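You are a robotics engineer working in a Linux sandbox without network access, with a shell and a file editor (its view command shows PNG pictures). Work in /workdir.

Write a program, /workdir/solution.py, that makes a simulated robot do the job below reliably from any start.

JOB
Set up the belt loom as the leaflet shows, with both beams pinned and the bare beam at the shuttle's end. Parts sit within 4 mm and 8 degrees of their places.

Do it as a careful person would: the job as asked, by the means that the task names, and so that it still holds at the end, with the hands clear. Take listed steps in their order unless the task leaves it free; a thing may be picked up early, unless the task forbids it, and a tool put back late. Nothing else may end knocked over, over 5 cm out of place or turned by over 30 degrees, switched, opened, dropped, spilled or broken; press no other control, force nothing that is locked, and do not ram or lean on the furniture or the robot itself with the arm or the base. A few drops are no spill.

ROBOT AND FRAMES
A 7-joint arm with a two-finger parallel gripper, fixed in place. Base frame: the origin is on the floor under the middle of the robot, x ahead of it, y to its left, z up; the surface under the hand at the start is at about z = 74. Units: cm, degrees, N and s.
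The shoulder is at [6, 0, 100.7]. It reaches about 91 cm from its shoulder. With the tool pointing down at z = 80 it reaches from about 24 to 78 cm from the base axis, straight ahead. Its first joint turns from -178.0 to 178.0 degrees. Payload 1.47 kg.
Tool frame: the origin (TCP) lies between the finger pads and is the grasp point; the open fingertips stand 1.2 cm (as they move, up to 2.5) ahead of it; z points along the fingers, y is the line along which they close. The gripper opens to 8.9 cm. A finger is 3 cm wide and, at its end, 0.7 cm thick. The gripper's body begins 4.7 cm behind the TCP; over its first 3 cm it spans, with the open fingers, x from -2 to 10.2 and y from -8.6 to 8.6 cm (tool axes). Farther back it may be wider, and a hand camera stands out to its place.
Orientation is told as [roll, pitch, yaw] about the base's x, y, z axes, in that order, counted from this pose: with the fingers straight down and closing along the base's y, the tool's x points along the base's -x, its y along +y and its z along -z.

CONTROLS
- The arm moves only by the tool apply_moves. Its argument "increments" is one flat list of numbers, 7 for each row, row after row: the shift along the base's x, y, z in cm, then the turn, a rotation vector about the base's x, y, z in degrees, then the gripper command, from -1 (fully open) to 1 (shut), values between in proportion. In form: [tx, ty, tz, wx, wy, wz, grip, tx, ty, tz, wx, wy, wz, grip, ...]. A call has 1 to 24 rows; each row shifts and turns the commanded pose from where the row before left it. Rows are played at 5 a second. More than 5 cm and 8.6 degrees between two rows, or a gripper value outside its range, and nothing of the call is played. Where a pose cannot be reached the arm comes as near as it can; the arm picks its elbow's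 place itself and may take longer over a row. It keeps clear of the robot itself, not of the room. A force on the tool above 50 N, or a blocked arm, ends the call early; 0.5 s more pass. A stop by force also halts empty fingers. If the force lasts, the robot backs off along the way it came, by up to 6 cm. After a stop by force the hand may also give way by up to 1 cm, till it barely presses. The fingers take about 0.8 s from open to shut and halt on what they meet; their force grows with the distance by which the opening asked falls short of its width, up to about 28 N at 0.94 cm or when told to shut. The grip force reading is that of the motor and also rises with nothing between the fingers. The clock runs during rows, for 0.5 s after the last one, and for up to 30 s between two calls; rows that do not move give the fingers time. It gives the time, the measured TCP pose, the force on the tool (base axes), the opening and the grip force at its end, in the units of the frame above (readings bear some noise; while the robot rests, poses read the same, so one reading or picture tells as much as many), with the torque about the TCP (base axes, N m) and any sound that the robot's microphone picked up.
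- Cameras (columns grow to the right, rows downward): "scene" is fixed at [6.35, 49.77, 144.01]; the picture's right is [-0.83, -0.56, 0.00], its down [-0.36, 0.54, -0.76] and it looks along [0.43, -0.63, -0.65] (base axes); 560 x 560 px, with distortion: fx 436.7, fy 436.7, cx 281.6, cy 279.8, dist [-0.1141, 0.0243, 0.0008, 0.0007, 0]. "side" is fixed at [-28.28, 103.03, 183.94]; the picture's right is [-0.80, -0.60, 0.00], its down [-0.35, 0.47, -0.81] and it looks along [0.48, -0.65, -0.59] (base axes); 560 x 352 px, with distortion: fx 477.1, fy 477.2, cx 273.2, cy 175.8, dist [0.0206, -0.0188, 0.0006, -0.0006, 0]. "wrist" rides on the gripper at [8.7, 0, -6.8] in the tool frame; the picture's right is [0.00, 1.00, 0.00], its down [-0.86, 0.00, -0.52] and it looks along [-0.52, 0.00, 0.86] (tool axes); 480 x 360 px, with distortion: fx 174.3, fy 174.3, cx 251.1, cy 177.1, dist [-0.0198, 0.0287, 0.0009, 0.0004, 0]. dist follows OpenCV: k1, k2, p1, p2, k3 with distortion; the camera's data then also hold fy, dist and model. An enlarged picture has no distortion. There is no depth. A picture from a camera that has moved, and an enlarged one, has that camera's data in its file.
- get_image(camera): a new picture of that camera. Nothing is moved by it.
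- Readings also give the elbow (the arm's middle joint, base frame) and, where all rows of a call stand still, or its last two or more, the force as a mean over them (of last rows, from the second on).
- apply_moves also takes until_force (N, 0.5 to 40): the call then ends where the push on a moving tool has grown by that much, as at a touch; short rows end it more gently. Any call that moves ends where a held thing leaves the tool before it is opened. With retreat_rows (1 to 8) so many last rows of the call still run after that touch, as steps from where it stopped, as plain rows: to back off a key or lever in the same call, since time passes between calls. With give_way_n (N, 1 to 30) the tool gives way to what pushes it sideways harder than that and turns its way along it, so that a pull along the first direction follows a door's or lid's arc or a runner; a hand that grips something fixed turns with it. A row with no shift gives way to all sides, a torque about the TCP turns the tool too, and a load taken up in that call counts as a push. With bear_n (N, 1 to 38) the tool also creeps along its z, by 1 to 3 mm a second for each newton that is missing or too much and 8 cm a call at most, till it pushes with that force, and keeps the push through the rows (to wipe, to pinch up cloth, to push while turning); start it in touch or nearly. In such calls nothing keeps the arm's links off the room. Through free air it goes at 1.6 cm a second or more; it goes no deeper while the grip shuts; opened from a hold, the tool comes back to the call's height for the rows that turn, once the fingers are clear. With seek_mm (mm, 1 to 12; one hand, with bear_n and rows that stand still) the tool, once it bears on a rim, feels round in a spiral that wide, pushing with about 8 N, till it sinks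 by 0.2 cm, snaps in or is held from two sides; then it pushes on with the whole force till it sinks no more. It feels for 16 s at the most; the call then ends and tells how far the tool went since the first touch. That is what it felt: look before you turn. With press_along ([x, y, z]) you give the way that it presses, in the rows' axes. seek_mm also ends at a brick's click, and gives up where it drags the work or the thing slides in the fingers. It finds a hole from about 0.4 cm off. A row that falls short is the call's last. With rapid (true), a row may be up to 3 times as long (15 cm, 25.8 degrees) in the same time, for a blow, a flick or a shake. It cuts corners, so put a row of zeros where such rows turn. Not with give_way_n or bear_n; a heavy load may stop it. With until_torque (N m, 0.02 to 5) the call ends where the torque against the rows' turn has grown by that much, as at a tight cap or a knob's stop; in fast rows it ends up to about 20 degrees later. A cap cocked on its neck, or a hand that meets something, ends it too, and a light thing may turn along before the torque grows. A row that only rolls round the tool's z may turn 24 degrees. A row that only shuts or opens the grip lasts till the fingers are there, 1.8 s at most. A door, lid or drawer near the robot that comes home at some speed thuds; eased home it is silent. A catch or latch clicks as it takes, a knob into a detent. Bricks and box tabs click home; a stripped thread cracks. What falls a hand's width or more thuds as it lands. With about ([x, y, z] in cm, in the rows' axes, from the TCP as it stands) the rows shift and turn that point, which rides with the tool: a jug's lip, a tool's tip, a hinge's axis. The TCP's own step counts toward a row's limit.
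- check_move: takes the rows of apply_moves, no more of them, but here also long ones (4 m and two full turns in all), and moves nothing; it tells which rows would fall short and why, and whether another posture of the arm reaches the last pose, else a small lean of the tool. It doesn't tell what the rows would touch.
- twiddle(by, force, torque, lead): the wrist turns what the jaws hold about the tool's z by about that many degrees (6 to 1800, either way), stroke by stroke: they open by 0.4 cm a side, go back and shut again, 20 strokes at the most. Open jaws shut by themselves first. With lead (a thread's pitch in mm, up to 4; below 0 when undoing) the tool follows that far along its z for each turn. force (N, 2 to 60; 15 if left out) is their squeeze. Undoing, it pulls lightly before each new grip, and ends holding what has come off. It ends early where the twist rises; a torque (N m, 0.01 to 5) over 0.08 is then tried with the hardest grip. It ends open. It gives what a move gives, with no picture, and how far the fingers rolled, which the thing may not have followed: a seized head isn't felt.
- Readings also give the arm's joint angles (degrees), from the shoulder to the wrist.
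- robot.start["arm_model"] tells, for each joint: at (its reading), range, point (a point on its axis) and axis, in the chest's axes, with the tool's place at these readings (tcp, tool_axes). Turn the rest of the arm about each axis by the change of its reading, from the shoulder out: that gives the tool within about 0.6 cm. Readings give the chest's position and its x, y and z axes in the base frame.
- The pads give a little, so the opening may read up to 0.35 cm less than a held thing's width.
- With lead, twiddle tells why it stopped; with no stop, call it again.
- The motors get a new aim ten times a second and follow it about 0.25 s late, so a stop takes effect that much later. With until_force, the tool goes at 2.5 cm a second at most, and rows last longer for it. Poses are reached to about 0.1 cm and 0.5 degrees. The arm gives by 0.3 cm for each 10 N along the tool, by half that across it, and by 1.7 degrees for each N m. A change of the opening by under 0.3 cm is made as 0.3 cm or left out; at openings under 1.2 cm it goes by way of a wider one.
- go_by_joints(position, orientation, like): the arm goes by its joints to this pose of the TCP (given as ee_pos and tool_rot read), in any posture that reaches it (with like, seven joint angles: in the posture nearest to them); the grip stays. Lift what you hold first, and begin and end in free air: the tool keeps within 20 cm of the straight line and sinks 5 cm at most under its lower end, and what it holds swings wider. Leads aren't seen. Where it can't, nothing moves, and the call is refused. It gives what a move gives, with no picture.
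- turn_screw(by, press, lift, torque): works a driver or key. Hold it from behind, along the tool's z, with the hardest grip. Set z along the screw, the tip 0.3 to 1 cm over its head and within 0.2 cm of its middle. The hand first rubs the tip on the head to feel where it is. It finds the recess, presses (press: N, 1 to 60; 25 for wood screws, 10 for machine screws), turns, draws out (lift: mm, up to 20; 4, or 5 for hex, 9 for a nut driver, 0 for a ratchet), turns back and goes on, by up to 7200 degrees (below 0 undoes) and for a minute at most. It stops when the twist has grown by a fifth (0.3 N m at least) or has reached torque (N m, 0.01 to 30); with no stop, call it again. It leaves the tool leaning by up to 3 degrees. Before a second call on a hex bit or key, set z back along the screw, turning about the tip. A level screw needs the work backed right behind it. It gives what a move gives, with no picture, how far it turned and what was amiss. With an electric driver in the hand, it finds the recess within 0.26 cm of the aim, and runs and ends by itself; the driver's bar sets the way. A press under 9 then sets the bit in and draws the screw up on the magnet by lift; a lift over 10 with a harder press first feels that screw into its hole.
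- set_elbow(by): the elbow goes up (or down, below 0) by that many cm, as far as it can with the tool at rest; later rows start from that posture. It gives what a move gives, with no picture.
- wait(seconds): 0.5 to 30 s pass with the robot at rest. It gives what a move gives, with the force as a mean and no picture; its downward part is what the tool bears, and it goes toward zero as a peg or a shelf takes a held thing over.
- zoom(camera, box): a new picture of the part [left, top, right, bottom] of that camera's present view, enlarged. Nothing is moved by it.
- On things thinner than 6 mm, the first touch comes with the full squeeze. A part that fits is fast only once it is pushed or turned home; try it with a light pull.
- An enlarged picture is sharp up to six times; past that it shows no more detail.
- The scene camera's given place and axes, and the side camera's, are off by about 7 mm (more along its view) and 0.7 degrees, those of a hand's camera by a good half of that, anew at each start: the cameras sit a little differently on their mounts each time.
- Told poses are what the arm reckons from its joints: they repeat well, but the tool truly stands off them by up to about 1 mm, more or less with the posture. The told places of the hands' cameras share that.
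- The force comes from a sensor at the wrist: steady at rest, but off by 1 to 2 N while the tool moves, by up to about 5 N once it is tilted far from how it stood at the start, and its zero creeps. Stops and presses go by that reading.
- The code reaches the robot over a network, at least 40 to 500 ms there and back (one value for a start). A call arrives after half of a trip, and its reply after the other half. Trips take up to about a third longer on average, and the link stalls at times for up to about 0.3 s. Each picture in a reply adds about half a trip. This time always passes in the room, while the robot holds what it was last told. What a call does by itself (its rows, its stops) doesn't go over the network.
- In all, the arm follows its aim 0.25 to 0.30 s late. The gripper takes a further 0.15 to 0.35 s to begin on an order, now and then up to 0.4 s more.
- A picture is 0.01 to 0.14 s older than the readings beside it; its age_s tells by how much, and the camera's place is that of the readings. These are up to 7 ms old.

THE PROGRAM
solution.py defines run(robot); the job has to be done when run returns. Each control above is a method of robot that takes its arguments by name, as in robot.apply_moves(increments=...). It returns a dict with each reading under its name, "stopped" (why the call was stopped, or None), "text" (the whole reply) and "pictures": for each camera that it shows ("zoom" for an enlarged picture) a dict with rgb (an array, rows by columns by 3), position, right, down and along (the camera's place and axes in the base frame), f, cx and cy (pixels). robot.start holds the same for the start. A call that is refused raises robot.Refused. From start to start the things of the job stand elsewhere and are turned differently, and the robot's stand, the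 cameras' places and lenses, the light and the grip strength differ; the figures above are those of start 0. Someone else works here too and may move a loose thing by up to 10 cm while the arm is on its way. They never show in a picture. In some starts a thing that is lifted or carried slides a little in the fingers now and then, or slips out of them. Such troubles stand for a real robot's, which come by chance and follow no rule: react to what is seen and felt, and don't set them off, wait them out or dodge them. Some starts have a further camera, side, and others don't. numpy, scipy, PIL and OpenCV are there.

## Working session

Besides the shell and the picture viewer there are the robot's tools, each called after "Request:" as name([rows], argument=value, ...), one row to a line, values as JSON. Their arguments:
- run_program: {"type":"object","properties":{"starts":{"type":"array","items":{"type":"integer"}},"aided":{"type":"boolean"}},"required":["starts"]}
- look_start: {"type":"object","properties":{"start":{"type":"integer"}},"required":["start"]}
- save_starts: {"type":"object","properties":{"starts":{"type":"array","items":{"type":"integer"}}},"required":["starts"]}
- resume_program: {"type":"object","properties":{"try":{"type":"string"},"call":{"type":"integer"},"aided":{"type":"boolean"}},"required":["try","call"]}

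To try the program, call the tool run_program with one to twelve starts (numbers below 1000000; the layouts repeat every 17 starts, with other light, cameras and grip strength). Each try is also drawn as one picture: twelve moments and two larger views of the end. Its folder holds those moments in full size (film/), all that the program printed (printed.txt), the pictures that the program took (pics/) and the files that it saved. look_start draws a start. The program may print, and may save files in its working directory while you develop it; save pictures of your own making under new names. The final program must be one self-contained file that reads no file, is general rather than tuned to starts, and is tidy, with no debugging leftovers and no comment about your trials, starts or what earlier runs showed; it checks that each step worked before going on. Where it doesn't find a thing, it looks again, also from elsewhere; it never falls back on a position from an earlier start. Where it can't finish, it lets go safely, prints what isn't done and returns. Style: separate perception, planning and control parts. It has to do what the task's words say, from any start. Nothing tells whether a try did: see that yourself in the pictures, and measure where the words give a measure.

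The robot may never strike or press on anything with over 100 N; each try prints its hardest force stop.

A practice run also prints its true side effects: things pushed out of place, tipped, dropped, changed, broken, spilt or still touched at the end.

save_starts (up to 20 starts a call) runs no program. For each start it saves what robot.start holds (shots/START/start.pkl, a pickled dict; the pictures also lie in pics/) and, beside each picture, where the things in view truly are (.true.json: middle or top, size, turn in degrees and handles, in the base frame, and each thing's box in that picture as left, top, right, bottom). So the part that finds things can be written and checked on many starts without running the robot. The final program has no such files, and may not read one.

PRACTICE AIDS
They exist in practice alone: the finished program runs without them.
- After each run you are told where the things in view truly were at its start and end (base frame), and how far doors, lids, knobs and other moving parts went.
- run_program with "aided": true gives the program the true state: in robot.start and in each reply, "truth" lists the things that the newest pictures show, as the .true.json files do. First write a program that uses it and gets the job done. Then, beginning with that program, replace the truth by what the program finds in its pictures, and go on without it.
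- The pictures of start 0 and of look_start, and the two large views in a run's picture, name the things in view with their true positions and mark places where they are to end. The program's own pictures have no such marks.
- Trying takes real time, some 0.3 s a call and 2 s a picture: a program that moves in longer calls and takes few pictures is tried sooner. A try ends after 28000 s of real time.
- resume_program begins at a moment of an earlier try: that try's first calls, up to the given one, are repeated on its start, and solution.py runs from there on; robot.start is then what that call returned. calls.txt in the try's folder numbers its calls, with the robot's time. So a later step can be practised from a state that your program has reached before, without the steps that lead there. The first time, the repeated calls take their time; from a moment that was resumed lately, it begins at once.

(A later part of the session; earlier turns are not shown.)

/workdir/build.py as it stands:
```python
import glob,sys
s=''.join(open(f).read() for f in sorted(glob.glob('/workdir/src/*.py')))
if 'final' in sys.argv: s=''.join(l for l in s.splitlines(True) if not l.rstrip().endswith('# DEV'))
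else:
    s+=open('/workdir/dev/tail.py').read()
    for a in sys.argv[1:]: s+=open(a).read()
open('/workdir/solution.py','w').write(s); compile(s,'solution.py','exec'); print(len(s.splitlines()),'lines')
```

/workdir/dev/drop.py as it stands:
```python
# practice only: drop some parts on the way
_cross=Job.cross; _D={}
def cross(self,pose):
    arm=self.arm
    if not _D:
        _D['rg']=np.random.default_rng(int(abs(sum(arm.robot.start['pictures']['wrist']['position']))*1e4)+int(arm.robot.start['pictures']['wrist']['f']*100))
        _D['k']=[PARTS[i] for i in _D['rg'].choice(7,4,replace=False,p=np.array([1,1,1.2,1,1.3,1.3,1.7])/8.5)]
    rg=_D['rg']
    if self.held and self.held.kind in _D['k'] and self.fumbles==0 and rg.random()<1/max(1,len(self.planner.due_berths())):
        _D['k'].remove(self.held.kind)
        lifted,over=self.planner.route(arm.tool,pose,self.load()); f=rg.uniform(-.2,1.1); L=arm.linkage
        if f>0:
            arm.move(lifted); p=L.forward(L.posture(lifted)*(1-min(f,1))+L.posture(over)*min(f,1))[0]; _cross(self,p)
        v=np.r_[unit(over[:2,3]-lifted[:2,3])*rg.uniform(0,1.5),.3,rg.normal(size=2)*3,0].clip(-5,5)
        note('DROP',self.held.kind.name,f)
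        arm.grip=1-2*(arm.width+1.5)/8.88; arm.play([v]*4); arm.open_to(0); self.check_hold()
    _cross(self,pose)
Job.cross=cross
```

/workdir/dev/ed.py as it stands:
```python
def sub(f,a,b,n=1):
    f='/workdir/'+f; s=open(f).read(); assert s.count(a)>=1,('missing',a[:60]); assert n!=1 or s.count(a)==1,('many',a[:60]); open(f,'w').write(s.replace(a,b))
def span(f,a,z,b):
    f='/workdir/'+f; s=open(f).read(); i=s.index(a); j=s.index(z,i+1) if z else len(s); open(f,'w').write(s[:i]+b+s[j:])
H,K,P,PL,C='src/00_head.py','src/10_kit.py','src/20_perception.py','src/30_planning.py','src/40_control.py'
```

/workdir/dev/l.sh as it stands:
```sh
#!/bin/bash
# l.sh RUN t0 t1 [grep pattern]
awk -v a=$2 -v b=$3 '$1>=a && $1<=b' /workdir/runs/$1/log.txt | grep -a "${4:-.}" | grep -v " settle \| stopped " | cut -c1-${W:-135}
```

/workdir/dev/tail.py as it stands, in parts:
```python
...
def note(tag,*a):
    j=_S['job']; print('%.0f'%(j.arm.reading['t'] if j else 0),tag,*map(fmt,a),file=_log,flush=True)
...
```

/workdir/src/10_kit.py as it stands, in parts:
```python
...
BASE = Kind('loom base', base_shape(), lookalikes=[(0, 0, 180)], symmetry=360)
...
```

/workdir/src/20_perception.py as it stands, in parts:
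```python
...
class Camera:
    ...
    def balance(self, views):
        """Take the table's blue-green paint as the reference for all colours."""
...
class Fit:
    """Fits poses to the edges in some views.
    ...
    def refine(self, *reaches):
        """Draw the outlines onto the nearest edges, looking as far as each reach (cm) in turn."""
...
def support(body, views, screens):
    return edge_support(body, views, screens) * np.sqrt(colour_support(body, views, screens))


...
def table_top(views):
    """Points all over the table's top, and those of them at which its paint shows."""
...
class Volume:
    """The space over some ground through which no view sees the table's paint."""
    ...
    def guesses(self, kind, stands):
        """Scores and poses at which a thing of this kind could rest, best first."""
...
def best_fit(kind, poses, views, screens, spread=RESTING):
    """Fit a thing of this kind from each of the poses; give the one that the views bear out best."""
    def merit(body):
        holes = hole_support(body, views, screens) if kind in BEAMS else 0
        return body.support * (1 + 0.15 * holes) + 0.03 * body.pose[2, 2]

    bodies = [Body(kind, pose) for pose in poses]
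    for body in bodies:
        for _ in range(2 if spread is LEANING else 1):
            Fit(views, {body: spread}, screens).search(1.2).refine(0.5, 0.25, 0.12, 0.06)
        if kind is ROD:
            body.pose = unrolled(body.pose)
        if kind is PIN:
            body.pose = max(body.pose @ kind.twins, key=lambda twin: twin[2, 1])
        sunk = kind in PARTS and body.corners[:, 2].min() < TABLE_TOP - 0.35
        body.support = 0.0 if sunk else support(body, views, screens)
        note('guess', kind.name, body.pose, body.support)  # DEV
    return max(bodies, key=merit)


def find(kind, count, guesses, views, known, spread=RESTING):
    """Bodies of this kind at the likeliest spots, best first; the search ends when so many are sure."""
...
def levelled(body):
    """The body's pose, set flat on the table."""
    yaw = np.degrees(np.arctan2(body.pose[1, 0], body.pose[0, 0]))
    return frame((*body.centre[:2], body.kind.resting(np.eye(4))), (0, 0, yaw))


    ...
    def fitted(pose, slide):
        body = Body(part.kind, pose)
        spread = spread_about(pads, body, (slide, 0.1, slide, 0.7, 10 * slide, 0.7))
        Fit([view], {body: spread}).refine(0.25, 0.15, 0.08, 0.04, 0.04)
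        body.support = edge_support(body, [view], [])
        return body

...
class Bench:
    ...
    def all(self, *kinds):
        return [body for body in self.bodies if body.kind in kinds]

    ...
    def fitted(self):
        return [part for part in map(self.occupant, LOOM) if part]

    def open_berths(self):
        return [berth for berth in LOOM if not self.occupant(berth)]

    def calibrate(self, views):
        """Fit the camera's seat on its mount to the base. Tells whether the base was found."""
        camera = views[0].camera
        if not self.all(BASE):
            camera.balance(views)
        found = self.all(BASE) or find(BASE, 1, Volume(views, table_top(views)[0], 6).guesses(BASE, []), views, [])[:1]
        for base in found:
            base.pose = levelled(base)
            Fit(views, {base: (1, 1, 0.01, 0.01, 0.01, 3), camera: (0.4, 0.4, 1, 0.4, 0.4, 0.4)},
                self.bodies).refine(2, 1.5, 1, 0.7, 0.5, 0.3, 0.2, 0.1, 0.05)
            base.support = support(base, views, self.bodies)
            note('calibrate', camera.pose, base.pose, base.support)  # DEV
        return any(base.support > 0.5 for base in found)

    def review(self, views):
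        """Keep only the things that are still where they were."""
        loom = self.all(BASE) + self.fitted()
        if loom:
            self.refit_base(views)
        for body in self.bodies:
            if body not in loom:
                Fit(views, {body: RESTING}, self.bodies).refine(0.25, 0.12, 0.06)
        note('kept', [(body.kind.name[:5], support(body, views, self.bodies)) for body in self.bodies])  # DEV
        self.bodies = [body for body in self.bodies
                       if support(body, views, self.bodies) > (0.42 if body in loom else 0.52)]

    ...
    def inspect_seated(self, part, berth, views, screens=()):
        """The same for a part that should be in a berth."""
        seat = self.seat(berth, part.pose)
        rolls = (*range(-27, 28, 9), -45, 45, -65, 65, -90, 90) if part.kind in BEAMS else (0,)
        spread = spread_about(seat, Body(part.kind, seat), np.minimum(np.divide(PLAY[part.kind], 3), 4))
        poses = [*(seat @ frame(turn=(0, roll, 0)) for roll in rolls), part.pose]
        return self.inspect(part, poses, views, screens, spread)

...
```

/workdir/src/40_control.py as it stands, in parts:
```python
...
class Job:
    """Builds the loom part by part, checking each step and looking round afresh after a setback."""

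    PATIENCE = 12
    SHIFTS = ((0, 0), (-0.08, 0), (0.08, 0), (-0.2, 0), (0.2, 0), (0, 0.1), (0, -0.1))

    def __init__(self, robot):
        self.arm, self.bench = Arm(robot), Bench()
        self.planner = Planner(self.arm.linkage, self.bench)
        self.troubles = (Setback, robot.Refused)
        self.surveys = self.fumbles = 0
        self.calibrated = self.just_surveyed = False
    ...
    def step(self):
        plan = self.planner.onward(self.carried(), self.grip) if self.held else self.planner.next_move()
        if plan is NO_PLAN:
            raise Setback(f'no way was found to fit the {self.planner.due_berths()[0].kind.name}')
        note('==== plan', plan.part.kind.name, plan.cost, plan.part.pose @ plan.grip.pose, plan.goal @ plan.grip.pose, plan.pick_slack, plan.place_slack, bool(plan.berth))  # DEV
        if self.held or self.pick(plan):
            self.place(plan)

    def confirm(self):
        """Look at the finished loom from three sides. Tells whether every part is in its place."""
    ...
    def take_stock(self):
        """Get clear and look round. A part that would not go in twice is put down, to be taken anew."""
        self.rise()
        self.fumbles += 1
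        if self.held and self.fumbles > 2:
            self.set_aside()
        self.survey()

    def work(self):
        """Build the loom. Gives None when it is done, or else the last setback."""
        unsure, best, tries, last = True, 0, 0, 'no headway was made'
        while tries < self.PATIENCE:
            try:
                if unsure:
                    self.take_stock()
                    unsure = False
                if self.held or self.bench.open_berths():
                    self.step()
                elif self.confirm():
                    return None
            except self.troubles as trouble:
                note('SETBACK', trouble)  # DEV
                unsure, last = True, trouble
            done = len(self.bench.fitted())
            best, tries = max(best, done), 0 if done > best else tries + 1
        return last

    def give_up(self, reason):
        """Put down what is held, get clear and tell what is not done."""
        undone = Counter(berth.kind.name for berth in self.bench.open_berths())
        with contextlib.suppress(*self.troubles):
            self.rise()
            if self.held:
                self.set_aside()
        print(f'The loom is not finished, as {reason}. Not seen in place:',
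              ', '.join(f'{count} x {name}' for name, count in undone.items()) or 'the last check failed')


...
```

Request:
run_program(starts=[60,61,65,71,75,80,72,74], aided=true)

```text
start 60: the program ran to its end; ended at 29 s after 20 calls; force stops 0; side effects: none; picture: runs/031_start60/film.png
truly, at the start (base frame, cm): loom base middle [45.4, -10.6, 75.3], turned 160.0 degrees; short post middle [67.5, 25.5, 77.8], turned 132.0 degrees; short post middle [48.8, 35.1, 77.8], turned -150.0 degrees; short post middle [62.7, 31.9, 75.1], turned -16.0 degrees; short post middle [67.4, 12.2, 77.8], turned -125.0 degrees; tall post middle [58.1, 17.1, 80.8], turned -82.0 degrees; tall post middle [58.9, 11.2, 80.8], turned -82.0 degrees; red warp beam middle [41.2, -29.6, 75.2], turned 86.0 degrees; bare beam middle [48.1, -37.2, 75.2], turned -92.0 degrees; heddle rod middle [50.5, -47.4, 77.9], turned -58.0 degrees; brass pin middle [50.0, -52.4, 78.9], turned -58.0 degrees; brass pin middle [55.1, -49.2, 78.9], turned -58.0 degrees; weaving shuttle middle [38.7, 19.8, 75.2], turned 48.0 degrees
truly, at the end (base frame, cm): loom base middle [45.4, -10.6, 75.3], turned 160.0 degrees; short post middle [67.5, 25.5, 77.8], turned 132.0 degrees; short post middle [48.8, 35.1, 77.8], turned -150.0 degrees; short post middle [62.7, 31.9, 75.1], turned -16.0 degrees; short post middle [67.4, 12.2, 77.8], turned -125.0 degrees; tall post middle [58.1, 17.1, 80.8], turned -82.0 degrees; tall post middle [58.9, 11.2, 80.8], turned -82.0 degrees; red warp beam middle [41.2, -29.6, 75.2], turned 86.0 degrees; bare beam middle [48.1, -37.2, 75.2], turned -92.0 degrees; heddle rod middle [50.5, -47.4, 77.9], turned -58.0 degrees; brass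 pin middle [50.0, -52.4, 78.9], turned -58.0 degrees; brass pin middle [55.1, -49.2, 78.9], turned -58.0 degrees; weaving shuttle middle [38.7, 19.8, 75.2], turned 48.0 degrees; post rack middle [55.1, 16.7, 75.3], turned -82.0 degrees
s)
                                           ~~~~~~~~~~~~~~~^^
  File "solution.py", line 1747, in loom_views
    base = self.bench.base
           ^^^^^^^^^^^^^^^
  File "solution.py", line 1073, in base
    return self.all(BASE)[0]
           ~~~~~~~~~~~~~~^^^
IndexError: list index out of range

start 61: the program ran to its end; ended at 22 s after 20 calls; force stops 0; side effects: none; picture: runs/031_start61/film.png
truly, at the start (base frame, cm): loom base middle [41.8, 3.9, 75.3], turned -157.0 degrees; short post middle [47.0, 44.6, 75.2], turned 89.0 degrees; short post middle [59.2, 31.9, 77.8], turned -111.0 degrees; short post middle [60.5, 22.9, 77.8], turned 121.0 degrees; short post middle [70.8, 34.2, 77.8], turned -88.0 degrees; tall post middle [52.1, 30.3, 80.8], turned -85.0 degrees; tall post middle [52.6, 24.3, 80.8], turned -85.0 degrees; red warp beam middle [37.0, -20.4, 75.2], turned -110.0 degrees; bare beam middle [48.0, -27.5, 75.2], turned -90.0 degrees; heddle rod middle [42.5, -37.7, 77.9], turned -123.0 degrees; brass pin middle [37.8, -39.5, 78.9], turned -123.0 degrees; brass pin middle [42.8, -42.7, 78.9], turned -123.0 degrees; weaving shuttle middle [31.3, 27.4, 75.2], turned 21.0 degrees; pin rack middle [41.6, -39.0, 75.8], turned -123.0 degrees; leaflet middle [76.6, -7.6, 87.3], turned -88.0 degrees
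truly, at the end (base frame, cm): loom base middle [41.8, 3.9, 75.3], turned -157.0 degrees; short post middle [47.0, 44.6, 75.2], turned 89.0 degrees; short post middle [59.2, 31.9, 77.8], turned -111.0 degrees; short post middle [60.5, 22.9, 77.8], turned 121.0 degrees; short post middle [70.8, 34.2, 77.8], turned -88.0 degrees; tall post middle [52.1, 30.3, 80.8], turned -85.0 degrees; tall post middle [52.6, 24.3, 80.8], turned -85.0 degrees; red warp beam middle [37.0, -20.4, 75.2], turned -110.0 degrees; bare beam middle [48.0, -27.5, 75.2], turned -90.0 degrees; heddle rod middle [42.5, -37.7, 77.9], turned -123.0 degrees; brass pin middle [37.8, -39.5, 78.9], turned -123.0 degrees; brass pin middle [42.8, -42.7, 78.9], turned -123.0 degrees; weaving shuttle middle [31.3, 27.4, 75.2], turned 21.0 degrees; post rack middle [49.1, 30.1, 75.3], turned -85.0 degrees
s)
                                           ~~~~~~~~~~~~~~~^^
  File "solution.py", line 1747, in loom_views
    base = self.bench.base
           ^^^^^^^^^^^^^^^
  File "solution.py", line 1073, in base
    return self.all(BASE)[0]
           ~~~~~~~~~~~~~~^^^
IndexError: list index out of range

start 65: the program ran to its end; ended at 28 s after 22 calls; force stops 0; side effects: none; picture: runs/031_start65/film.png
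truly, at the start (base frame, cm): loom base middle [46.7, -1.3, 75.3], turned -173.0 degrees; short post middle [54.1, 50.9, 77.8], turned -77.0 degrees; short post middle [31.4, 19.8, 77.8], turned -159.0 degrees; short post middle [45.6, 17.3, 75.2], turned 26.0 degrees; short post middle [34.6, 34.6, 77.8], turned -13.0 degrees; tall post middle [60.8, 24.7, 80.8], turned -87.0 degrees; tall post middle [61.0, 18.7, 80.8], turned -87.0 degrees; red warp beam middle [46.8, -17.6, 75.2], turned -94.0 degrees; bare beam middle [46.6, -23.3, 75.2], turned -86.0 degrees; heddle rod middle [49.2, -33.8, 77.9], turned -122.0 degrees; brass pin middle [44.5, -35.6, 78.9], turned -122.0 degrees; brass pin middle [49.7, -38.8, 78.9], turned -122.0 degrees; weaving shuttle middle [42.2, 21.7, 75.2], turned -87.0 degrees; post rack middle [57.8, 24.6, 75.3], turned -87.0 degrees; leaflet middle [78.1, 0.1, 87.3], turned -87.0 degrees
truly, at the end (base frame, cm): loom base middle [46.7, -1.3, 75.3], turned -173.0 degrees; short post middle [54.1, 50.9, 77.8], turned -77.0 degrees; short post middle [31.4, 19.8, 77.8], turned -159.0 degrees; short post middle [45.6, 17.3, 75.2], turned 26.0 degrees; short post middle [34.6, 34.6, 77.8], turned -13.0 degrees; tall post middle [60.8, 24.7, 80.8], turned -87.0 degrees; tall post middle [61.0, 18.7, 80.8], turned -87.0 degrees; red warp beam middle [46.8, -17.6, 75.2], turned -94.0 degrees; bare beam middle [46.6, -23.3, 75.2], turned -86.0 degrees; heddle rod middle [49.2, -33.8, 77.9], turned -122.0 degrees; brass pin middle [44.5, -35.6, 78.9], turned -122.0 degrees; brass pin middle [49.7, -38.8, 78.9], turned -122.0 degrees; weaving shuttle middle [42.2, 21.7, 75.2], turned -87.0 degrees; post rack middle [57.8, 24.6, 75.3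], turned -87.0 degrees
s)
                                           ~~~~~~~~~~~~~~~^^
  File "solution.py", line 1747, in loom_views
    base = self.bench.base
           ^^^^^^^^^^^^^^^
  File "solution.py", line 1073, in base
    return self.all(BASE)[0]
           ~~~~~~~~~~~~~~^^^
IndexError: list index out of range

start 71: the program ran to its end; ended at 27 s after 20 calls; force stops 0; side effects: none; picture: runs/031_start71/film.png
truly, at the start (base frame, cm): loom base middle [48.5, 3.0, 75.3], turned 11.0 degrees; short post middle [66.8, 26.1, 77.8], turned -36.0 degrees; short post middle [43.4, 19.1, 77.8], turned 66.0 degrees; short post middle [65.2, 18.8, 77.8], turned 15.0 degrees; short post middle [68.3, 43.3, 77.8], turned 37.0 degrees; tall post middle [59.1, 31.1, 80.8], turned -93.0 degrees; tall post middle [58.8, 25.1, 80.8], turned -93.0 degrees; red warp beam middle [55.5, -12.8, 75.2], turned -90.0 degrees; bare beam middle [60.4, -17.6, 75.2], turned -90.0 degrees; heddle rod middle [67.7, -32.0, 77.9], turned -107.0 degrees; brass pin middle [63.6, -34.9, 78.9], turned -107.0 degrees; brass pin middle [69.4, -36.7, 78.9], turned -107.0 degrees; weaving shuttle middle [40.0, 41.1, 75.2], turned 116.0 degrees; post rack middle [56.1, 31.2, 75.3], turned -93.0 degrees; leaflet middle [83.8, 7.0, 87.3], turned -93.0 degrees
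truly, at the end (base frame, cm): loom base middle [48.5, 3.0, 75.3], turned 11.0 degrees; short post middle [66.8, 26.1, 77.8], turned -36.0 degrees; short post middle [43.4, 19.1, 77.8], turned 66.0 degrees; short post middle [65.2, 18.8, 77.8], turned 15.0 degrees; short post middle [68.3, 43.3, 77.8], turned 37.0 degrees; tall post middle [59.1, 31.1, 80.8], turned -93.0 degrees; tall post middle [58.8, 25.1, 80.8], turned -93.0 degrees; red warp beam middle [55.5, -12.8, 75.2], turned -90.0 degrees; bare beam middle [60.4, -17.6, 75.2], turned -90.0 degrees; heddle rod middle [67.7, -32.0, 77.9], turned -107.0 degrees; brass pin middle [63.6, -34.9, 78.9], turned -107.0 degrees; brass pin middle [69.4, -36.7, 78.9], turned -107.0 degrees; weaving shuttle middle [40.0, 41.1, 75.2], turned 116.0 degrees; post rack middle [56.1, 31.2, 75.3], turned -93.0 degrees
s)
                                           ~~~~~~~~~~~~~~~^^
  File "solution.py", line 1747, in loom_views
    base = self.bench.base
           ^^^^^^^^^^^^^^^
  File "solution.py", line 1073, in base
    return self.all(BASE)[0]
           ~~~~~~~~~~~~~~^^^
IndexError: list index out of range

start 75: the program ran to its end; ended at 33 s after 22 calls; force stops 0; side effects: none; picture: runs/031_start75/film.png
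truly, at the start (base frame, cm): loom base middle [50.3, -9.5, 75.3], turned -91.0 degrees; short post middle [60.1, 13.9, 77.8], turned -123.0 degrees; short post middle [25.1, -1.6, 77.8], turned -161.0 degrees; short post middle [30.9, -0.6, 77.8], turned 23.0 degrees; short post middle [61.5, 24.0, 77.8], turned -54.0 degrees; tall post middle [51.2, 22.9, 80.8], turned -100.0 degrees; tall post middle [50.1, 17.0, 80.8], turned -100.0 degrees; red warp beam middle [42.6, -31.6, 75.2], turned -97.0 degrees; bare beam middle [45.5, -39.2, 75.2], turned -99.0 degrees; heddle rod middle [58.8, -47.7, 77.9], turned -101.0 degrees; brass pin middle [55.1, -51.0, 78.9], turned -101.0 degrees; brass pin middle [61.0, -52.2, 78.9], turned -101.0 degrees; weaving shuttle middle [33.6, 22.0, 75.2], turned -123.0 degrees; post rack middle [48.2, 23.5, 75.3], turned -100.0 degrees; leaflet middle [76.6, -6.8, 87.3], turned -83.0 degrees
truly, at the end (base frame, cm): loom base middle [50.3, -9.5, 75.3], turned -91.0 degrees; short post middle [60.1, 13.9, 77.8], turned -123.0 degrees; short post middle [25.1, -1.6, 77.8], turned -161.0 degrees; short post middle [30.9, -0.6, 77.8], turned 23.0 degrees; short post middle [61.5, 24.0, 77.8], turned -54.0 degrees; tall post middle [51.2, 22.9, 80.8], turned -100.0 degrees; tall post middle [50.1, 17.0, 80.8], turned -100.0 degrees; red warp beam middle [42.6, -31.6, 75.2], turned -97.0 degrees; bare beam middle [45.5, -39.2, 75.2], turned -99.0 degrees; heddle rod middle [58.8, -47.7, 77.9], turned -101.0 degrees; brass pin middle [55.1, -51.0, 78.9], turned -101.0 degrees; brass pin middle [61.0, -52.2, 78.9], turned -101.0 degrees; weaving shuttle middle [33.6, 22.0, 75.2], turned -123.0 degrees; post rack middle [48.2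, 23.5, 75.3], turned -100.0 degrees
s)
                                           ~~~~~~~~~~~~~~~^^
  File "solution.py", line 1747, in loom_views
    base = self.bench.base
           ^^^^^^^^^^^^^^^
  File "solution.py", line 1073, in base
    return self.all(BASE)[0]
           ~~~~~~~~~~~~~~^^^
IndexError: list index out of range

start 80: the program ran to its end; ended at 26 s after 20 calls; force stops 0; side effects: none; picture: runs/031_start80/film.png
truly, at the start (base frame, cm): loom base middle [42.0, -11.7, 75.3], turned 172.0 degrees; short post middle [58.3, 34.6, 77.8], turned 95.0 degrees; short post middle [29.6, 27.6, 77.8], turned -58.0 degrees; short post middle [32.1, 12.0, 77.8], turned -2.0 degrees; short post middle [52.5, 30.2, 77.8], turned 167.0 degrees; tall post middle [54.8, 14.6, 80.8], turned -95.0 degrees; tall post middle [54.2, 8.6, 80.8], turned -95.0 degrees; red warp beam middle [49.1, -27.3, 75.2], turned -91.0 degrees; bare beam middle [50.5, -35.1, 75.2], turned -85.0 degrees; heddle rod middle [41.4, -41.9, 77.9], turned -91.0 degrees; brass pin middle [38.3, -45.8, 78.9], turned -91.0 degrees; brass pin middle [44.3, -45.9, 78.9], turned -91.0 degrees; weaving shuttle middle [32.3, 18.9, 75.2], turned -105.0 degrees; pin rack middle [41.3, -43.4, 75.8], turned -91.0 degrees
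truly, at the end (base frame, cm): loom base middle [42.0, -11.7, 75.3], turned 172.0 degrees; short post middle [58.3, 34.6, 77.8], turned 95.0 degrees; short post middle [29.6, 27.6, 77.8], turned -58.0 degrees; short post middle [32.1, 12.0, 77.8], turned -2.0 degrees; short post middle [52.5, 30.2, 77.8], turned 167.0 degrees; tall post middle [54.8, 14.6, 80.8], turned -95.0 degrees; tall post middle [54.2, 8.6, 80.8], turned -95.0 degrees; red warp beam middle [49.1, -27.3, 75.2], turned -91.0 degrees; bare beam middle [50.5, -35.1, 75.2], turned -85.0 degrees; heddle rod middle [41.4, -41.9, 77.9], turned -91.0 degrees; brass pin middle [38.3, -45.8, 78.9], turned -91.0 degrees; brass pin middle [44.3, -45.9, 78.9], turned -91.0 degrees; weaving shuttle middle [32.3, 18.9, 75.2], turned -105.0 degrees; post rack middle [51.8, 14.9, 75.3], turned -95.0 degrees
s)
                                           ~~~~~~~~~~~~~~~^^
  File "solution.py", line 1747, in loom_views
    base = self.bench.base
           ^^^^^^^^^^^^^^^
  File "solution.py", line 1073, in base
    return self.all(BASE)[0]
           ~~~~~~~~~~~~~~^^^
IndexError: list index out of range

start 72: the program ran to its end; ended at 27 s after 20 calls; force stops 0; side effects: none; picture: runs/031_start72/film.png
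truly, at the start (base frame, cm): loom base middle [48.4, 5.2, 75.3], turned -5.0 degrees; short post middle [61.1, 47.6, 77.8], turned -160.0 degrees; short post middle [42.2, 39.5, 77.8], turned 6.0 degrees; short post middle [46.8, 44.6, 77.8], turned 84.0 degrees; short post middle [63.4, 43.2, 77.8], turned -178.0 degrees; tall post middle [56.6, 29.8, 80.8], turned -99.0 degrees; tall post middle [55.7, 23.8, 80.8], turned -99.0 degrees; red warp beam middle [60.0, -8.8, 75.2], turned -89.0 degrees; bare beam middle [51.3, -14.1, 75.2], turned -90.0 degrees; heddle rod middle [63.0, -29.5, 77.9], turned -96.0 degrees; brass pin middle [59.6, -33.1, 78.9], turned -96.0 degrees; brass pin middle [65.5, -33.8, 78.9], turned -96.0 degrees; weaving shuttle middle [39.4, 27.7, 75.2], turned 150.0 degrees; pin rack middle [62.8, -31.0, 75.8], turned -96.0 degrees
truly, at the end (base frame, cm): loom base middle [48.4, 5.2, 75.3], turned -5.0 degrees; short post middle [61.1, 47.6, 77.8], turned -160.0 degrees; short post middle [42.2, 39.5, 77.8], turned 6.0 degrees; short post middle [46.8, 44.6, 77.8], turned 84.0 degrees; short post middle [63.4, 43.2, 77.8], turned -178.0 degrees; tall post middle [56.6, 29.8, 80.8], turned -99.0 degrees; tall post middle [55.7, 23.8, 80.8], turned -99.0 degrees; red warp beam middle [60.0, -8.8, 75.2], turned -89.0 degrees; bare beam middle [51.3, -14.1, 75.2], turned -90.0 degrees; heddle rod middle [63.0, -29.5, 77.9], turned -96.0 degrees; brass pin middle [59.6, -33.1, 78.9], turned -96.0 degrees; brass pin middle [65.5, -33.8, 78.9], turned -96.0 degrees; weaving shuttle middle [39.4, 27.7, 75.2], turned 150.0 degrees; post rack middle [53.6, 30.2, 75.3], turned -99.0 degrees
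s)
                                           ~~~~~~~~~~~~~~~^^
  File "solution.py", line 1747, in loom_views
    base = self.bench.base
           ^^^^^^^^^^^^^^^
  File "solution.py", line 1073, in base
    return self.all(BASE)[0]
           ~~~~~~~~~~~~~~^^^
IndexError: list index out of range

start 74: the program ran to its end; ended at 26 s after 21 calls; force stops 0; side effects: none; picture: runs/031_start74/film.png
truly, at the start (base frame, cm): loom base middle [50.6, 6.7, 75.3], turned -91.0 degrees; short post middle [69.4, 35.9, 77.8], turned -82.0 degrees; short post middle [63.9, 13.2, 77.8], turned 150.0 degrees; short post middle [41.3, 33.3, 77.8], turned 51.0 degrees; short post middle [34.5, 15.1, 77.8], turned 139.0 degrees; tall post middle [55.0, 34.0, 80.8], turned -90.0 degrees; tall post middle [55.0, 28.0, 80.8], turned -90.0 degrees; red warp beam middle [53.1, -14.3, 75.2], turned -83.0 degrees; bare beam middle [48.0, -20.9, 75.2], turned -88.0 degrees; heddle rod middle [44.7, -29.1, 77.9], turned -83.0 degrees; brass pin middle [42.2, -33.4, 78.9], turned -83.0 degrees; brass pin middle [48.1, -32.7, 78.9], turned -83.0 degrees; weaving shuttle middle [29.0, 28.1, 75.2], turned -124.0 degrees; leaflet middle [77.1, 9.4, 87.3], turned -89.0 degrees; post rack middle [52.0, 34.0, 75.3], turned -90.0 degrees
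truly, at the end (base frame, cm): loom base middle [50.6, 6.7, 75.3], turned -91.0 degrees; short post middle [69.4, 35.9, 77.8], turned -82.0 degrees; short post middle [63.9, 13.2, 77.8], turned 150.0 degrees; short post middle [41.3, 33.3, 77.8], turned 51.0 degrees; short post middle [34.5, 15.1, 77.8], turned 139.0 degrees; tall post middle [55.0, 34.0, 80.8], turned -90.0 degrees; tall post middle [55.0, 28.0, 80.8], turned -90.0 degrees; red warp beam middle [53.1, -14.3, 75.2], turned -83.0 degrees; bare beam middle [48.0, -20.9, 75.2], turned -88.0 degrees; heddle rod middle [44.7, -29.1, 77.9], turned -83.0 degrees; brass pin middle [42.2, -33.4, 78.9], turned -83.0 degrees; brass pin middle [48.1, -32.7, 78.9], turned -83.0 degrees; weaving shuttle middle [29.0, 28.1, 75.2], turned -124.0 degrees; post rack middle [52.0, 34.0, 75.3], turned -90.0 degrees
s)
                                           ~~~~~~~~~~~~~~~^^
  File "solution.py", line 1747, in loom_views
    base = self.bench.base
           ^^^^^^^^^^^^^^^
  File "solution.py", line 1073, in base
    return self.all(BASE)[0]
           ~~~~~~~~~~~~~~^^^
IndexError: list index out of range
```

```bash
cd /workdir && python3 - <<'EOF'
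exec(open('dev/ed.py').read())
span(P,"        camera = views[0].camera\n        if not self.all(BASE):","    def review(self",'''        camera = views[0].camera
        if not self.bodies:
            camera.balance(views)
            self.bodies = find(BASE, 1, Volume(views, table_top(views)[0], 6).guesses(BASE, []), views, [])[:1]
        for base in self.bodies:
            base.pose = levelled(base)
            spreads = {base: (1, 1, 0.01, 0.01, 0.01, 3), camera: (0.4, 0.4, 1, 0.4, 0.4, 0.4)}
            Fit(views, spreads).refine(2, 1.5, 1, 0.7, 0.5, 0.3, 0.2, 0.1, 0.05)
            note('calibrate', camera.pose, base.pose, support(base, views, []))  # DEV
        self.bodies = [base for base in self.bodies if support(base, views, []) > 0.5]
        return bool(self.bodies)

''')
EOF
rm -rf runs/031_*; python3 dev/t1.py 26; python3 build.py dev/drop.py
```

```text
26 True loom  0.50 leafl 0.83 post  0.60 pin r 0.75 red w 0.79 bare  0.75 shutt 0.77 heddl 0.75 tall  0.78 tall  0.76 short 0.85 short 0.79 short 0.78 short 0.72 pin 0.81 pin 0.72 [] 18s
2068 lines
```

Request:
run_program(starts=[75,80], aided=true)

```text
start 75: the program ran to its end; ended at 1014 s after 633 calls; force stops 0; side effects: none; picture: runs/032_start75/film.png
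truly, at the start (base frame, cm): loom base middle [50.3, -9.5, 75.3], turned -91.0 degrees; short post middle [60.1, 13.9, 77.8], turned -123.0 degrees; short post middle [25.1, -1.6, 77.8], turned -161.0 degrees; short post middle [30.9, -0.6, 77.8], turned 23.0 degrees; short post middle [61.5, 24.0, 77.8], turned -54.0 degrees; tall post middle [51.2, 22.9, 80.8], turned -100.0 degrees; tall post middle [50.1, 17.0, 80.8], turned -100.0 degrees; red warp beam middle [42.6, -31.6, 75.2], turned -97.0 degrees; bare beam middle [45.5, -39.2, 75.2], turned -99.0 degrees; heddle rod middle [58.8, -47.7, 77.9], turned -101.0 degrees; brass pin middle [55.1, -51.0, 78.9], turned -101.0 degrees; brass pin middle [61.0, -52.2, 78.9], turned -101.0 degrees; weaving shuttle middle [33.6, 22.0, 75.2], turned -123.0 degrees; post rack middle [48.2, 23.5, 75.3], turned -100.0 degrees; leaflet middle [76.6, -6.8, 87.3], turned -83.0 degrees
truly, at the end (base frame, cm): loom base middle [50.3, -9.6, 75.3], turned -91.0 degrees; short post middle [54.9, -23.2, 78.8], turned -91.0 degrees; short post middle [45.2, -23.0, 78.8], turned -91.0 degrees; short post middle [55.4, 3.8, 78.8], turned 89.0 degrees; short post middle [45.8, 4.1, 78.8], turned -91.0 degrees; tall post middle [45.6, -7.0, 80.8], turned 89.0 degrees; tall post middle [55.2, -7.1, 80.8], turned 89.0 degrees; red warp beam middle [50.7, 3.9, 81.0], turned -91.0 degrees; bare beam middle [50.0, -23.1, 81.0], turned -91.0 degrees; heddle rod middle [50.4, -7.0, 84.8], turned -91.0 degrees; brass pin middle [42.8, 4.1, 79.7], turned 5.0 degrees; brass pin middle [42.2, -22.9, 79.7], turned -12.0 degrees; weaving shuttle middle [50.3, -15.1, 77.2], turned 89.0 degrees; leaflet middle [76.6, -6.8, 87.3], turned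 -83.0 degrees; post rack middle [49.5, 17.0, 75.3], turned -120.0 degrees; pin rack middle [58.5, -49.2, 75.8], turned -101.0 degrees

start 80: the program ran to its end; ended at 1138 s after 629 calls; force stops 0; side effects: none; picture: runs/032_start80/film.png
truly, at the start (base frame, cm): loom base middle [42.0, -11.7, 75.3], turned 172.0 degrees; short post middle [58.3, 34.6, 77.8], turned 95.0 degrees; short post middle [29.6, 27.6, 77.8], turned -58.0 degrees; short post middle [32.1, 12.0, 77.8], turned -2.0 degrees; short post middle [52.5, 30.2, 77.8], turned 167.0 degrees; tall post middle [54.8, 14.6, 80.8], turned -95.0 degrees; tall post middle [54.2, 8.6, 80.8], turned -95.0 degrees; red warp beam middle [49.1, -27.3, 75.2], turned -91.0 degrees; bare beam middle [50.5, -35.1, 75.2], turned -85.0 degrees; heddle rod middle [41.4, -41.9, 77.9], turned -91.0 degrees; brass pin middle [38.3, -45.8, 78.9], turned -91.0 degrees; brass pin middle [44.3, -45.9, 78.9], turned -91.0 degrees; weaving shuttle middle [32.3, 18.9, 75.2], turned -105.0 degrees; pin rack middle [41.3, -43.4, 75.8], turned -91.0 degrees
truly, at the end (base frame, cm): loom base middle [41.8, -11.7, 75.3], turned 172.0 degrees; short post middle [29.1, -5.1, 78.8], turned 172.0 degrees; short post middle [54.5, -18.3, 78.8], turned 172.0 degrees; short post middle [55.8, -8.8, 78.8], turned -8.0 degrees; short post middle [27.7, -14.6, 78.8], turned 172.0 degrees; tall post middle [43.6, -16.8, 80.8], turned -8.0 degrees; tall post middle [44.9, -7.3, 80.8], turned -6.0 degrees; red warp beam middle [55.1, -13.5, 81.0], turned 172.0 degrees; bare beam middle [28.4, -9.8, 81.0], turned -8.0 degrees; heddle rod middle [41.4, -41.9, 77.9], turned -91.0 degrees; brass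 pin middle [38.3, -45.8, 78.9], turned -91.0 degrees; brass pin middle [44.3, -45.9, 78.9], turned -91.0 degrees; weaving shuttle middle [36.4, -10.9, 77.2], turned 172.0 degrees; post rack middle [51.8, 14.9, 75.3], turned -95.0 degrees; pin rack middle [41.3, -43.4, 75.8], turned -91.0 degrees
The loom is not finished, as no way was found to fit the bare beam. Not seen in place: 1 x bare beam, 2 x pin, 1 x heddle rod
```

```bash
cd /workdir; cat > dev/f.sh <<'EOF'
#!/bin/bash
# short events of runs with a prefix
for d in /workdir/runs/$1*; do echo "## $(basename $d)"; grep -a 'DROP\|SETB\|^[0-9]* examine\|END\|Error\|plan .*False' $d/log.txt | grep -av 'slipped' | sed 's/SETBACK/SB/; s/\(plan [a-z ]* [0-9.]*\).*/\1 aside/; s/examine \([a-z ]*\)\[[^]]*\]/ex \1/' | cut -c1-100 | head -${2:-25}; done
EOF
chmod +x dev/f.sh; dev/f.sh 032
```

```text
## 032_start75
141 DROP short post 1.05
406 DROP tall post -0.03
613 DROP bare beam 0.12
909 DROP heddle rod -0.09
1014 END real 843 cpu 154
## 032_start80
121 DROP short post -0.02
431 ==== plan short post 6.88 aside
708 DROP bare beam 0.87
828 SB no way was found to fit the bare beam
856 SB no way was found to fit the bare beam
889 SB no way was found to fit the bare beam
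1138 END real 1202 cpu 324
```

```bash
cd /workdir && W=150 dev/l.sh 032_start80 700 1200 'DROP\|SETB\|truth \|plan\|found\|check\|inspect .*\[\|lowered\|entered\|shut' | head -50; grep -a "truth post rack\|SETB" runs/032_start75/log.txt
```

```text
703 shut 2.07 (-0.60 0.90 0.90)
708 DROP bare beam 0.87
712 SETBACK the bare beam slipped out of the fingers
717 truth bare beam (32.30 -12.20 77.80) 10.00 90
738 kept ((loom  0.70) (leafl 0.83) (post  0.85) (pin r 0.70) (heddl 0.76) (pin 0.71) (pin 0.67) (shutt 0.69) (short 0.64) (short 0.64) (short 0.72) (
738 found bare beam [32.37 -12.22 77.74|3.0 89.9 165.2] 0.77
738 ==== plan bare beam 90.53 [29.70 -20.57 79.61|179.9 32.0 -107.8] [29.67 -1.21 82.85|-180.0 32.0 82.1] 2.00 2.00 True
776 inspect bare beam [32.30 -12.19 77.82|-124.5 -89.9 -73.2] (-0.07 0.03 0.08 54.88 171.40 0.17) 0.79 0.84
778 ==== plan bare beam 94.81 [29.63 -20.54 79.66|179.9 32.1 -107.8] [26.31 -18.45 82.61|-145.8 27.3 -80.6] 2.00 3.60 True
812 inspect bare beam [32.33 -12.20 77.84|-125.0 -89.9 -72.7] (0.03 -0.01 0.02 -0.01 -0.00 -0.02) 0.78 0.85
814 inspect bare beam [32.29 -12.25 77.84|-110.3 -89.9 -87.5] (-0.04 -0.05 -0.00 0.00 -0.03 0.01) 0.75 0.84
821 shut 2.41 (-0.50 0.50 -0.30)
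828 SETBACK no way was found to fit the bare beam
856 kept ((loom  0.76) (leafl 0.80) (post  0.81) (pin r 0.68) (heddl 0.72) (pin 0.50) (pin 0.46) (shutt 0.65) (short 0.61) (short 0.60) (short 0.68) (
856 found pin [38.30 -45.92 78.94|0.4 0.0 -178.0] 0.51
856 found pin [44.25 -46.03 78.95|0.4 -0.0 178.8] 0.48
856 found pin [54.18 -21.44 79.70|0.1 -0.0 64.4] 0.03
856 found pin [25.41 -16.27 77.26|86.5 0.0 155.6] 0.02
856 found pin [25.83 -12.55 77.25|86.5 -0.0 17.9] 0.00
856 SETBACK no way was found to fit the bare beam
889 kept ((loom  0.71) (leafl 0.81) (post  0.74) (pin r 0.67) (heddl 0.64) (shutt 0.69) (short 0.56) (short 0.68) (short 0.71) (short 0.68) (tall  0.6
889 SETBACK no way was found to fit the bare beam
925 truth bare beam (43.10 35.50 75.20) 131.00 90
946 kept ((loom  0.76) (leafl 0.84) (post  0.86) (pin r 0.69) (heddl 0.77) (shutt 0.70) (short 0.62) (short 0.65) (short 0.72) (short 0.69) (tall  0.6
946 found bare beam [43.14 35.49 75.16|-9.8 89.5 79.9] 0.77
946 ==== plan bare beam 10.40 [43.14 36.04 77.29|165.5 -0.1 -0.3] [29.98 -10.14 82.53|-135.0 0.0 82.0] 2.00 2.00 True
972 inspect bare beam [43.12 35.45 75.22|25.8 89.8 115.6] (-0.02 -0.04 0.05 -0.30 0.17 0.08) 0.85 0.86
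974 inspect bare beam [43.13 35.45 75.23|175.6 -89.9 -85.8] (0.01 0.01 0.01 179.90 -0.61 -0.14) 0.87 0.88
976 ==== plan bare beam 11.82 [43.13 34.88 77.35|-164.9 0.0 -0.2] [29.98 -10.14 82.53|135.0 -0.0 -98.0] 2.00 2.00 True
993 inspect bare beam [43.12 35.43 75.22|-4.3 89.7 85.5] (-0.01 -0.02 -0.00 -179.82 0.60 -0.02) 0.85 0.87
996 ==== plan bare beam 13.62 [43.12 35.99 77.35|-165.3 0.0 179.8] [29.98 -10.14 82.53|135.0 -0.0 -98.0] 2.00 2.00 True
1019 inspect bare beam [43.10 35.52 75.22|-123.9 -89.9 -146.3] (-0.02 0.09 -0.00 179.77 -0.60 0.11) 0.88 0.89
1021 ==== plan bare beam 2.00 [43.09 35.52 76.87|-180.0 -0.0 -0.2] [28.44 -9.92 82.62|-180.0 0.0 82.0] 2.00 2.00 True
1045 inspect bare beam [43.13 35.45 75.22|166.9 -89.8 -77.1] (0.03 -0.07 -0.00 0.15 0.09 -0.01) 0.89 0.89
1047 inspect bare beam [43.12 35.44 75.23|178.6 -89.7 -88.7] (-0.01 -0.00 0.01 0.13 -0.03 0.03) 0.89 0.89
1054 shut 2.07 (-0.10 0.40 -0.20)
1081 entered True (0.02 0.04 2.44) (-0.10 0.20 -0.40)
1085 lowered (0.09 0.02 -0.03) (-0.70 0.60 0.30)
1088 truth bare beam (28.40 -9.80 81.00) -8.00 75
1088 inspect bare beam [28.49 -9.80 80.97|0.3 -77.8 171.6] (-0.05 -0.01 -0.04 -1.88 -11.79 -0.27) 0.77 0.77
1088 check [13.46 -0.03 5.61|0.4 -77.8 -0.5]
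1088 ==== plan bare beam 12.58 [29.38 -9.93 82.35|-147.2 0.1 82.0] [29.60 -9.99 82.22|135.0 0.0 -97.9] 2.00 3.60 True
1096 inspect bare beam [28.46 -9.80 80.96|-179.9 77.7 -7.7] (-0.03 0.01 -0.00 24.71 178.13 -0.08) 0.90 0.90
1099 ==== plan bare beam 8.20 [28.05 -10.42 82.44|-166.5 23.4 -92.3] [28.53 -9.16 82.56|-180.0 24.0 82.1] 2.00 2.00 True
1135 inspect bare beam [28.43 -9.84 80.95|-0.1 77.8 -7.6] (-0.03 -0.04 -0.01 -23.90 -178.32 0.01) 0.82 0.84
144 SETBACK the short post slipped out of the fingers
413 SETBACK the tall post slipped out of the fingers
424 truth post rack (49.50 17.00 75.30) -120.00 0
617 SETBACK the bare beam slipped out of the fingers
913 SETBACK the heddle rod slipped out of the fingers
```

```bash
cd /workdir && W=190 dev/l.sh 032_start80 820 829 | grep -v guess;  W=190 dev/l.sh 032_start80 972 975 | head -14; W=150 dev/l.sh 032_start75 380 470 'DROP\|SETB\|truth \|plan\|found\|check\|strang'
```

```text
821 shut 2.41 (-0.50 0.50 -0.30)
826 truth-held (0.14 -0.01 0.20) 60
826 stranger 0.00
828 truth-held (0.15 0.04 0.25) 60
828 held (0.05 0.09 0.04 -0.08 0.65 -0.24) 0.54 (0.58 1.16 8.22) 0.90
828 held (0.05 0.09 0.04 -0.08 0.65 -0.24) 0.54 (0.74 1.39 9.99) 0.84
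828 truth-held (-0.59 -0.10 -1.15) 60
828 base (-0.04 -0.03 0.02 0.01 -0.12 -0.16) 0.59
828 show 61 sight
828 sight (0.76 0.02 4.96 -8.55 1.25 -4.70) (0.00 0.00 0.00)
828 SETBACK no way was found to fit the bare beam
972 guess bare beam [43.12 35.45 75.22|25.8 89.8 115.6] 0.85
972 guess bare beam [43.12 35.44 75.22|180.0 0.1 -90.2] 0.85
972 guess bare beam [43.13 35.44 75.22|170.9 -89.8 -81.1] 0.85
972 guess bare beam [43.12 35.44 75.23|0.1 -0.3 89.8] 0.71
972 inspect bare beam [43.12 35.45 75.22|25.8 89.8 115.6] (-0.02 -0.04 0.05 -0.30 0.17 0.08) 0.85 0.86
972 show 65 inspect
974 guess bare beam [43.13 35.46 75.22|50.4 89.9 140.1] 0.87
974 guess bare beam [43.13 35.46 75.22|180.0 -0.0 -90.2] 0.86
974 guess bare beam [43.13 35.45 75.23|175.6 -89.9 -85.8] 0.87
974 guess bare beam [43.13 35.46 75.24|0.2 -0.1 89.8] 0.72
974 inspect bare beam [43.13 35.45 75.23|175.6 -89.9 -85.8] (0.01 0.01 0.01 179.90 -0.61 -0.14) 0.87 0.88
974 show 66 inspect
385 truth short post (45.20 -22.90 78.80) -91.00 0
385 check [13.48 -4.78 3.42|0.4 -0.2 -0.2]
385 ==== plan tall post 1.20 [51.24 22.94 84.97|-180.0 -0.1 -9.3] [45.61 -6.99 85.10|-180.0 -0.1 -1.3] 1.30 2.00 True
393 stranger 0.00
406 DROP tall post -0.03
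413 SETBACK the tall post slipped out of the fingers
419 truth tall post (53.30 -5.80 77.70) -160.00 90
419 truth tall post (49.00 10.30 80.80) -122.00 0
424 truth post rack (49.50 17.00 75.30) -120.00 0
443 found post rack [49.58 17.06 75.21|-0.3 0.2 -119.9] 0.75
443 found tall post [53.43 -5.81 77.61|90.0 -0.1 20.2] 0.82
443 found tall post [49.11 10.35 80.74|-0.2 0.1 -122.0] 0.81
443 ==== plan tall post 16.88 [54.93 -9.89 79.95|179.9 -30.0 110.3] [48.01 -7.05 85.10|179.9 60.0 -1.4] 2.00 2.00 True
```

```bash
cd /workdir && python3 - <<'EOF'
exec(open('dev/ed.py').read())
sub(P,'''give the one that the views bear out best."""''','''give the one that the views bear out best.

    In doubt it is an upright one, or the first.
    """''')
sub(P,"+ 0.03 * body.pose[2, 2]\n","+ 0.03 * body.pose[2, 2] + 0.02 * (body is bodies[0])\n")
sub(P,"rolls = (*range(-27, 28, 9), -45, 45, -65, 65, -90, 90) if","rolls = (0, *np.outer((9, 18, 27, 45, 65, 90), (-1, 1)).flat) if")
sub(C,"PATIENCE = 12","PATIENCE = 36")
span(C,"        unsure, best, tries, last = True","    def give_up",'''        unsure, best, tries, last = True, 0, 0, 'no headway was made'
        allowance = self.PATIENCE
        while tries + self.surveys < allowance:
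            tries += 1
            try:
                if unsure:
                    self.take_stock()
                    unsure = False
                if self.held or self.bench.open_berths():
                    self.step()
                elif self.confirm():
                    return None
            except self.troubles as trouble:
                note('SETBACK', trouble)  # DEV
                unsure, last = True, trouble
            if len(self.bench.fitted()) > best:
                best, allowance = len(self.bench.fitted()), tries + self.surveys + self.PATIENCE
        return last

''')
EOF
python3 build.py dev/drop.py
```

```text
2073 lines
```

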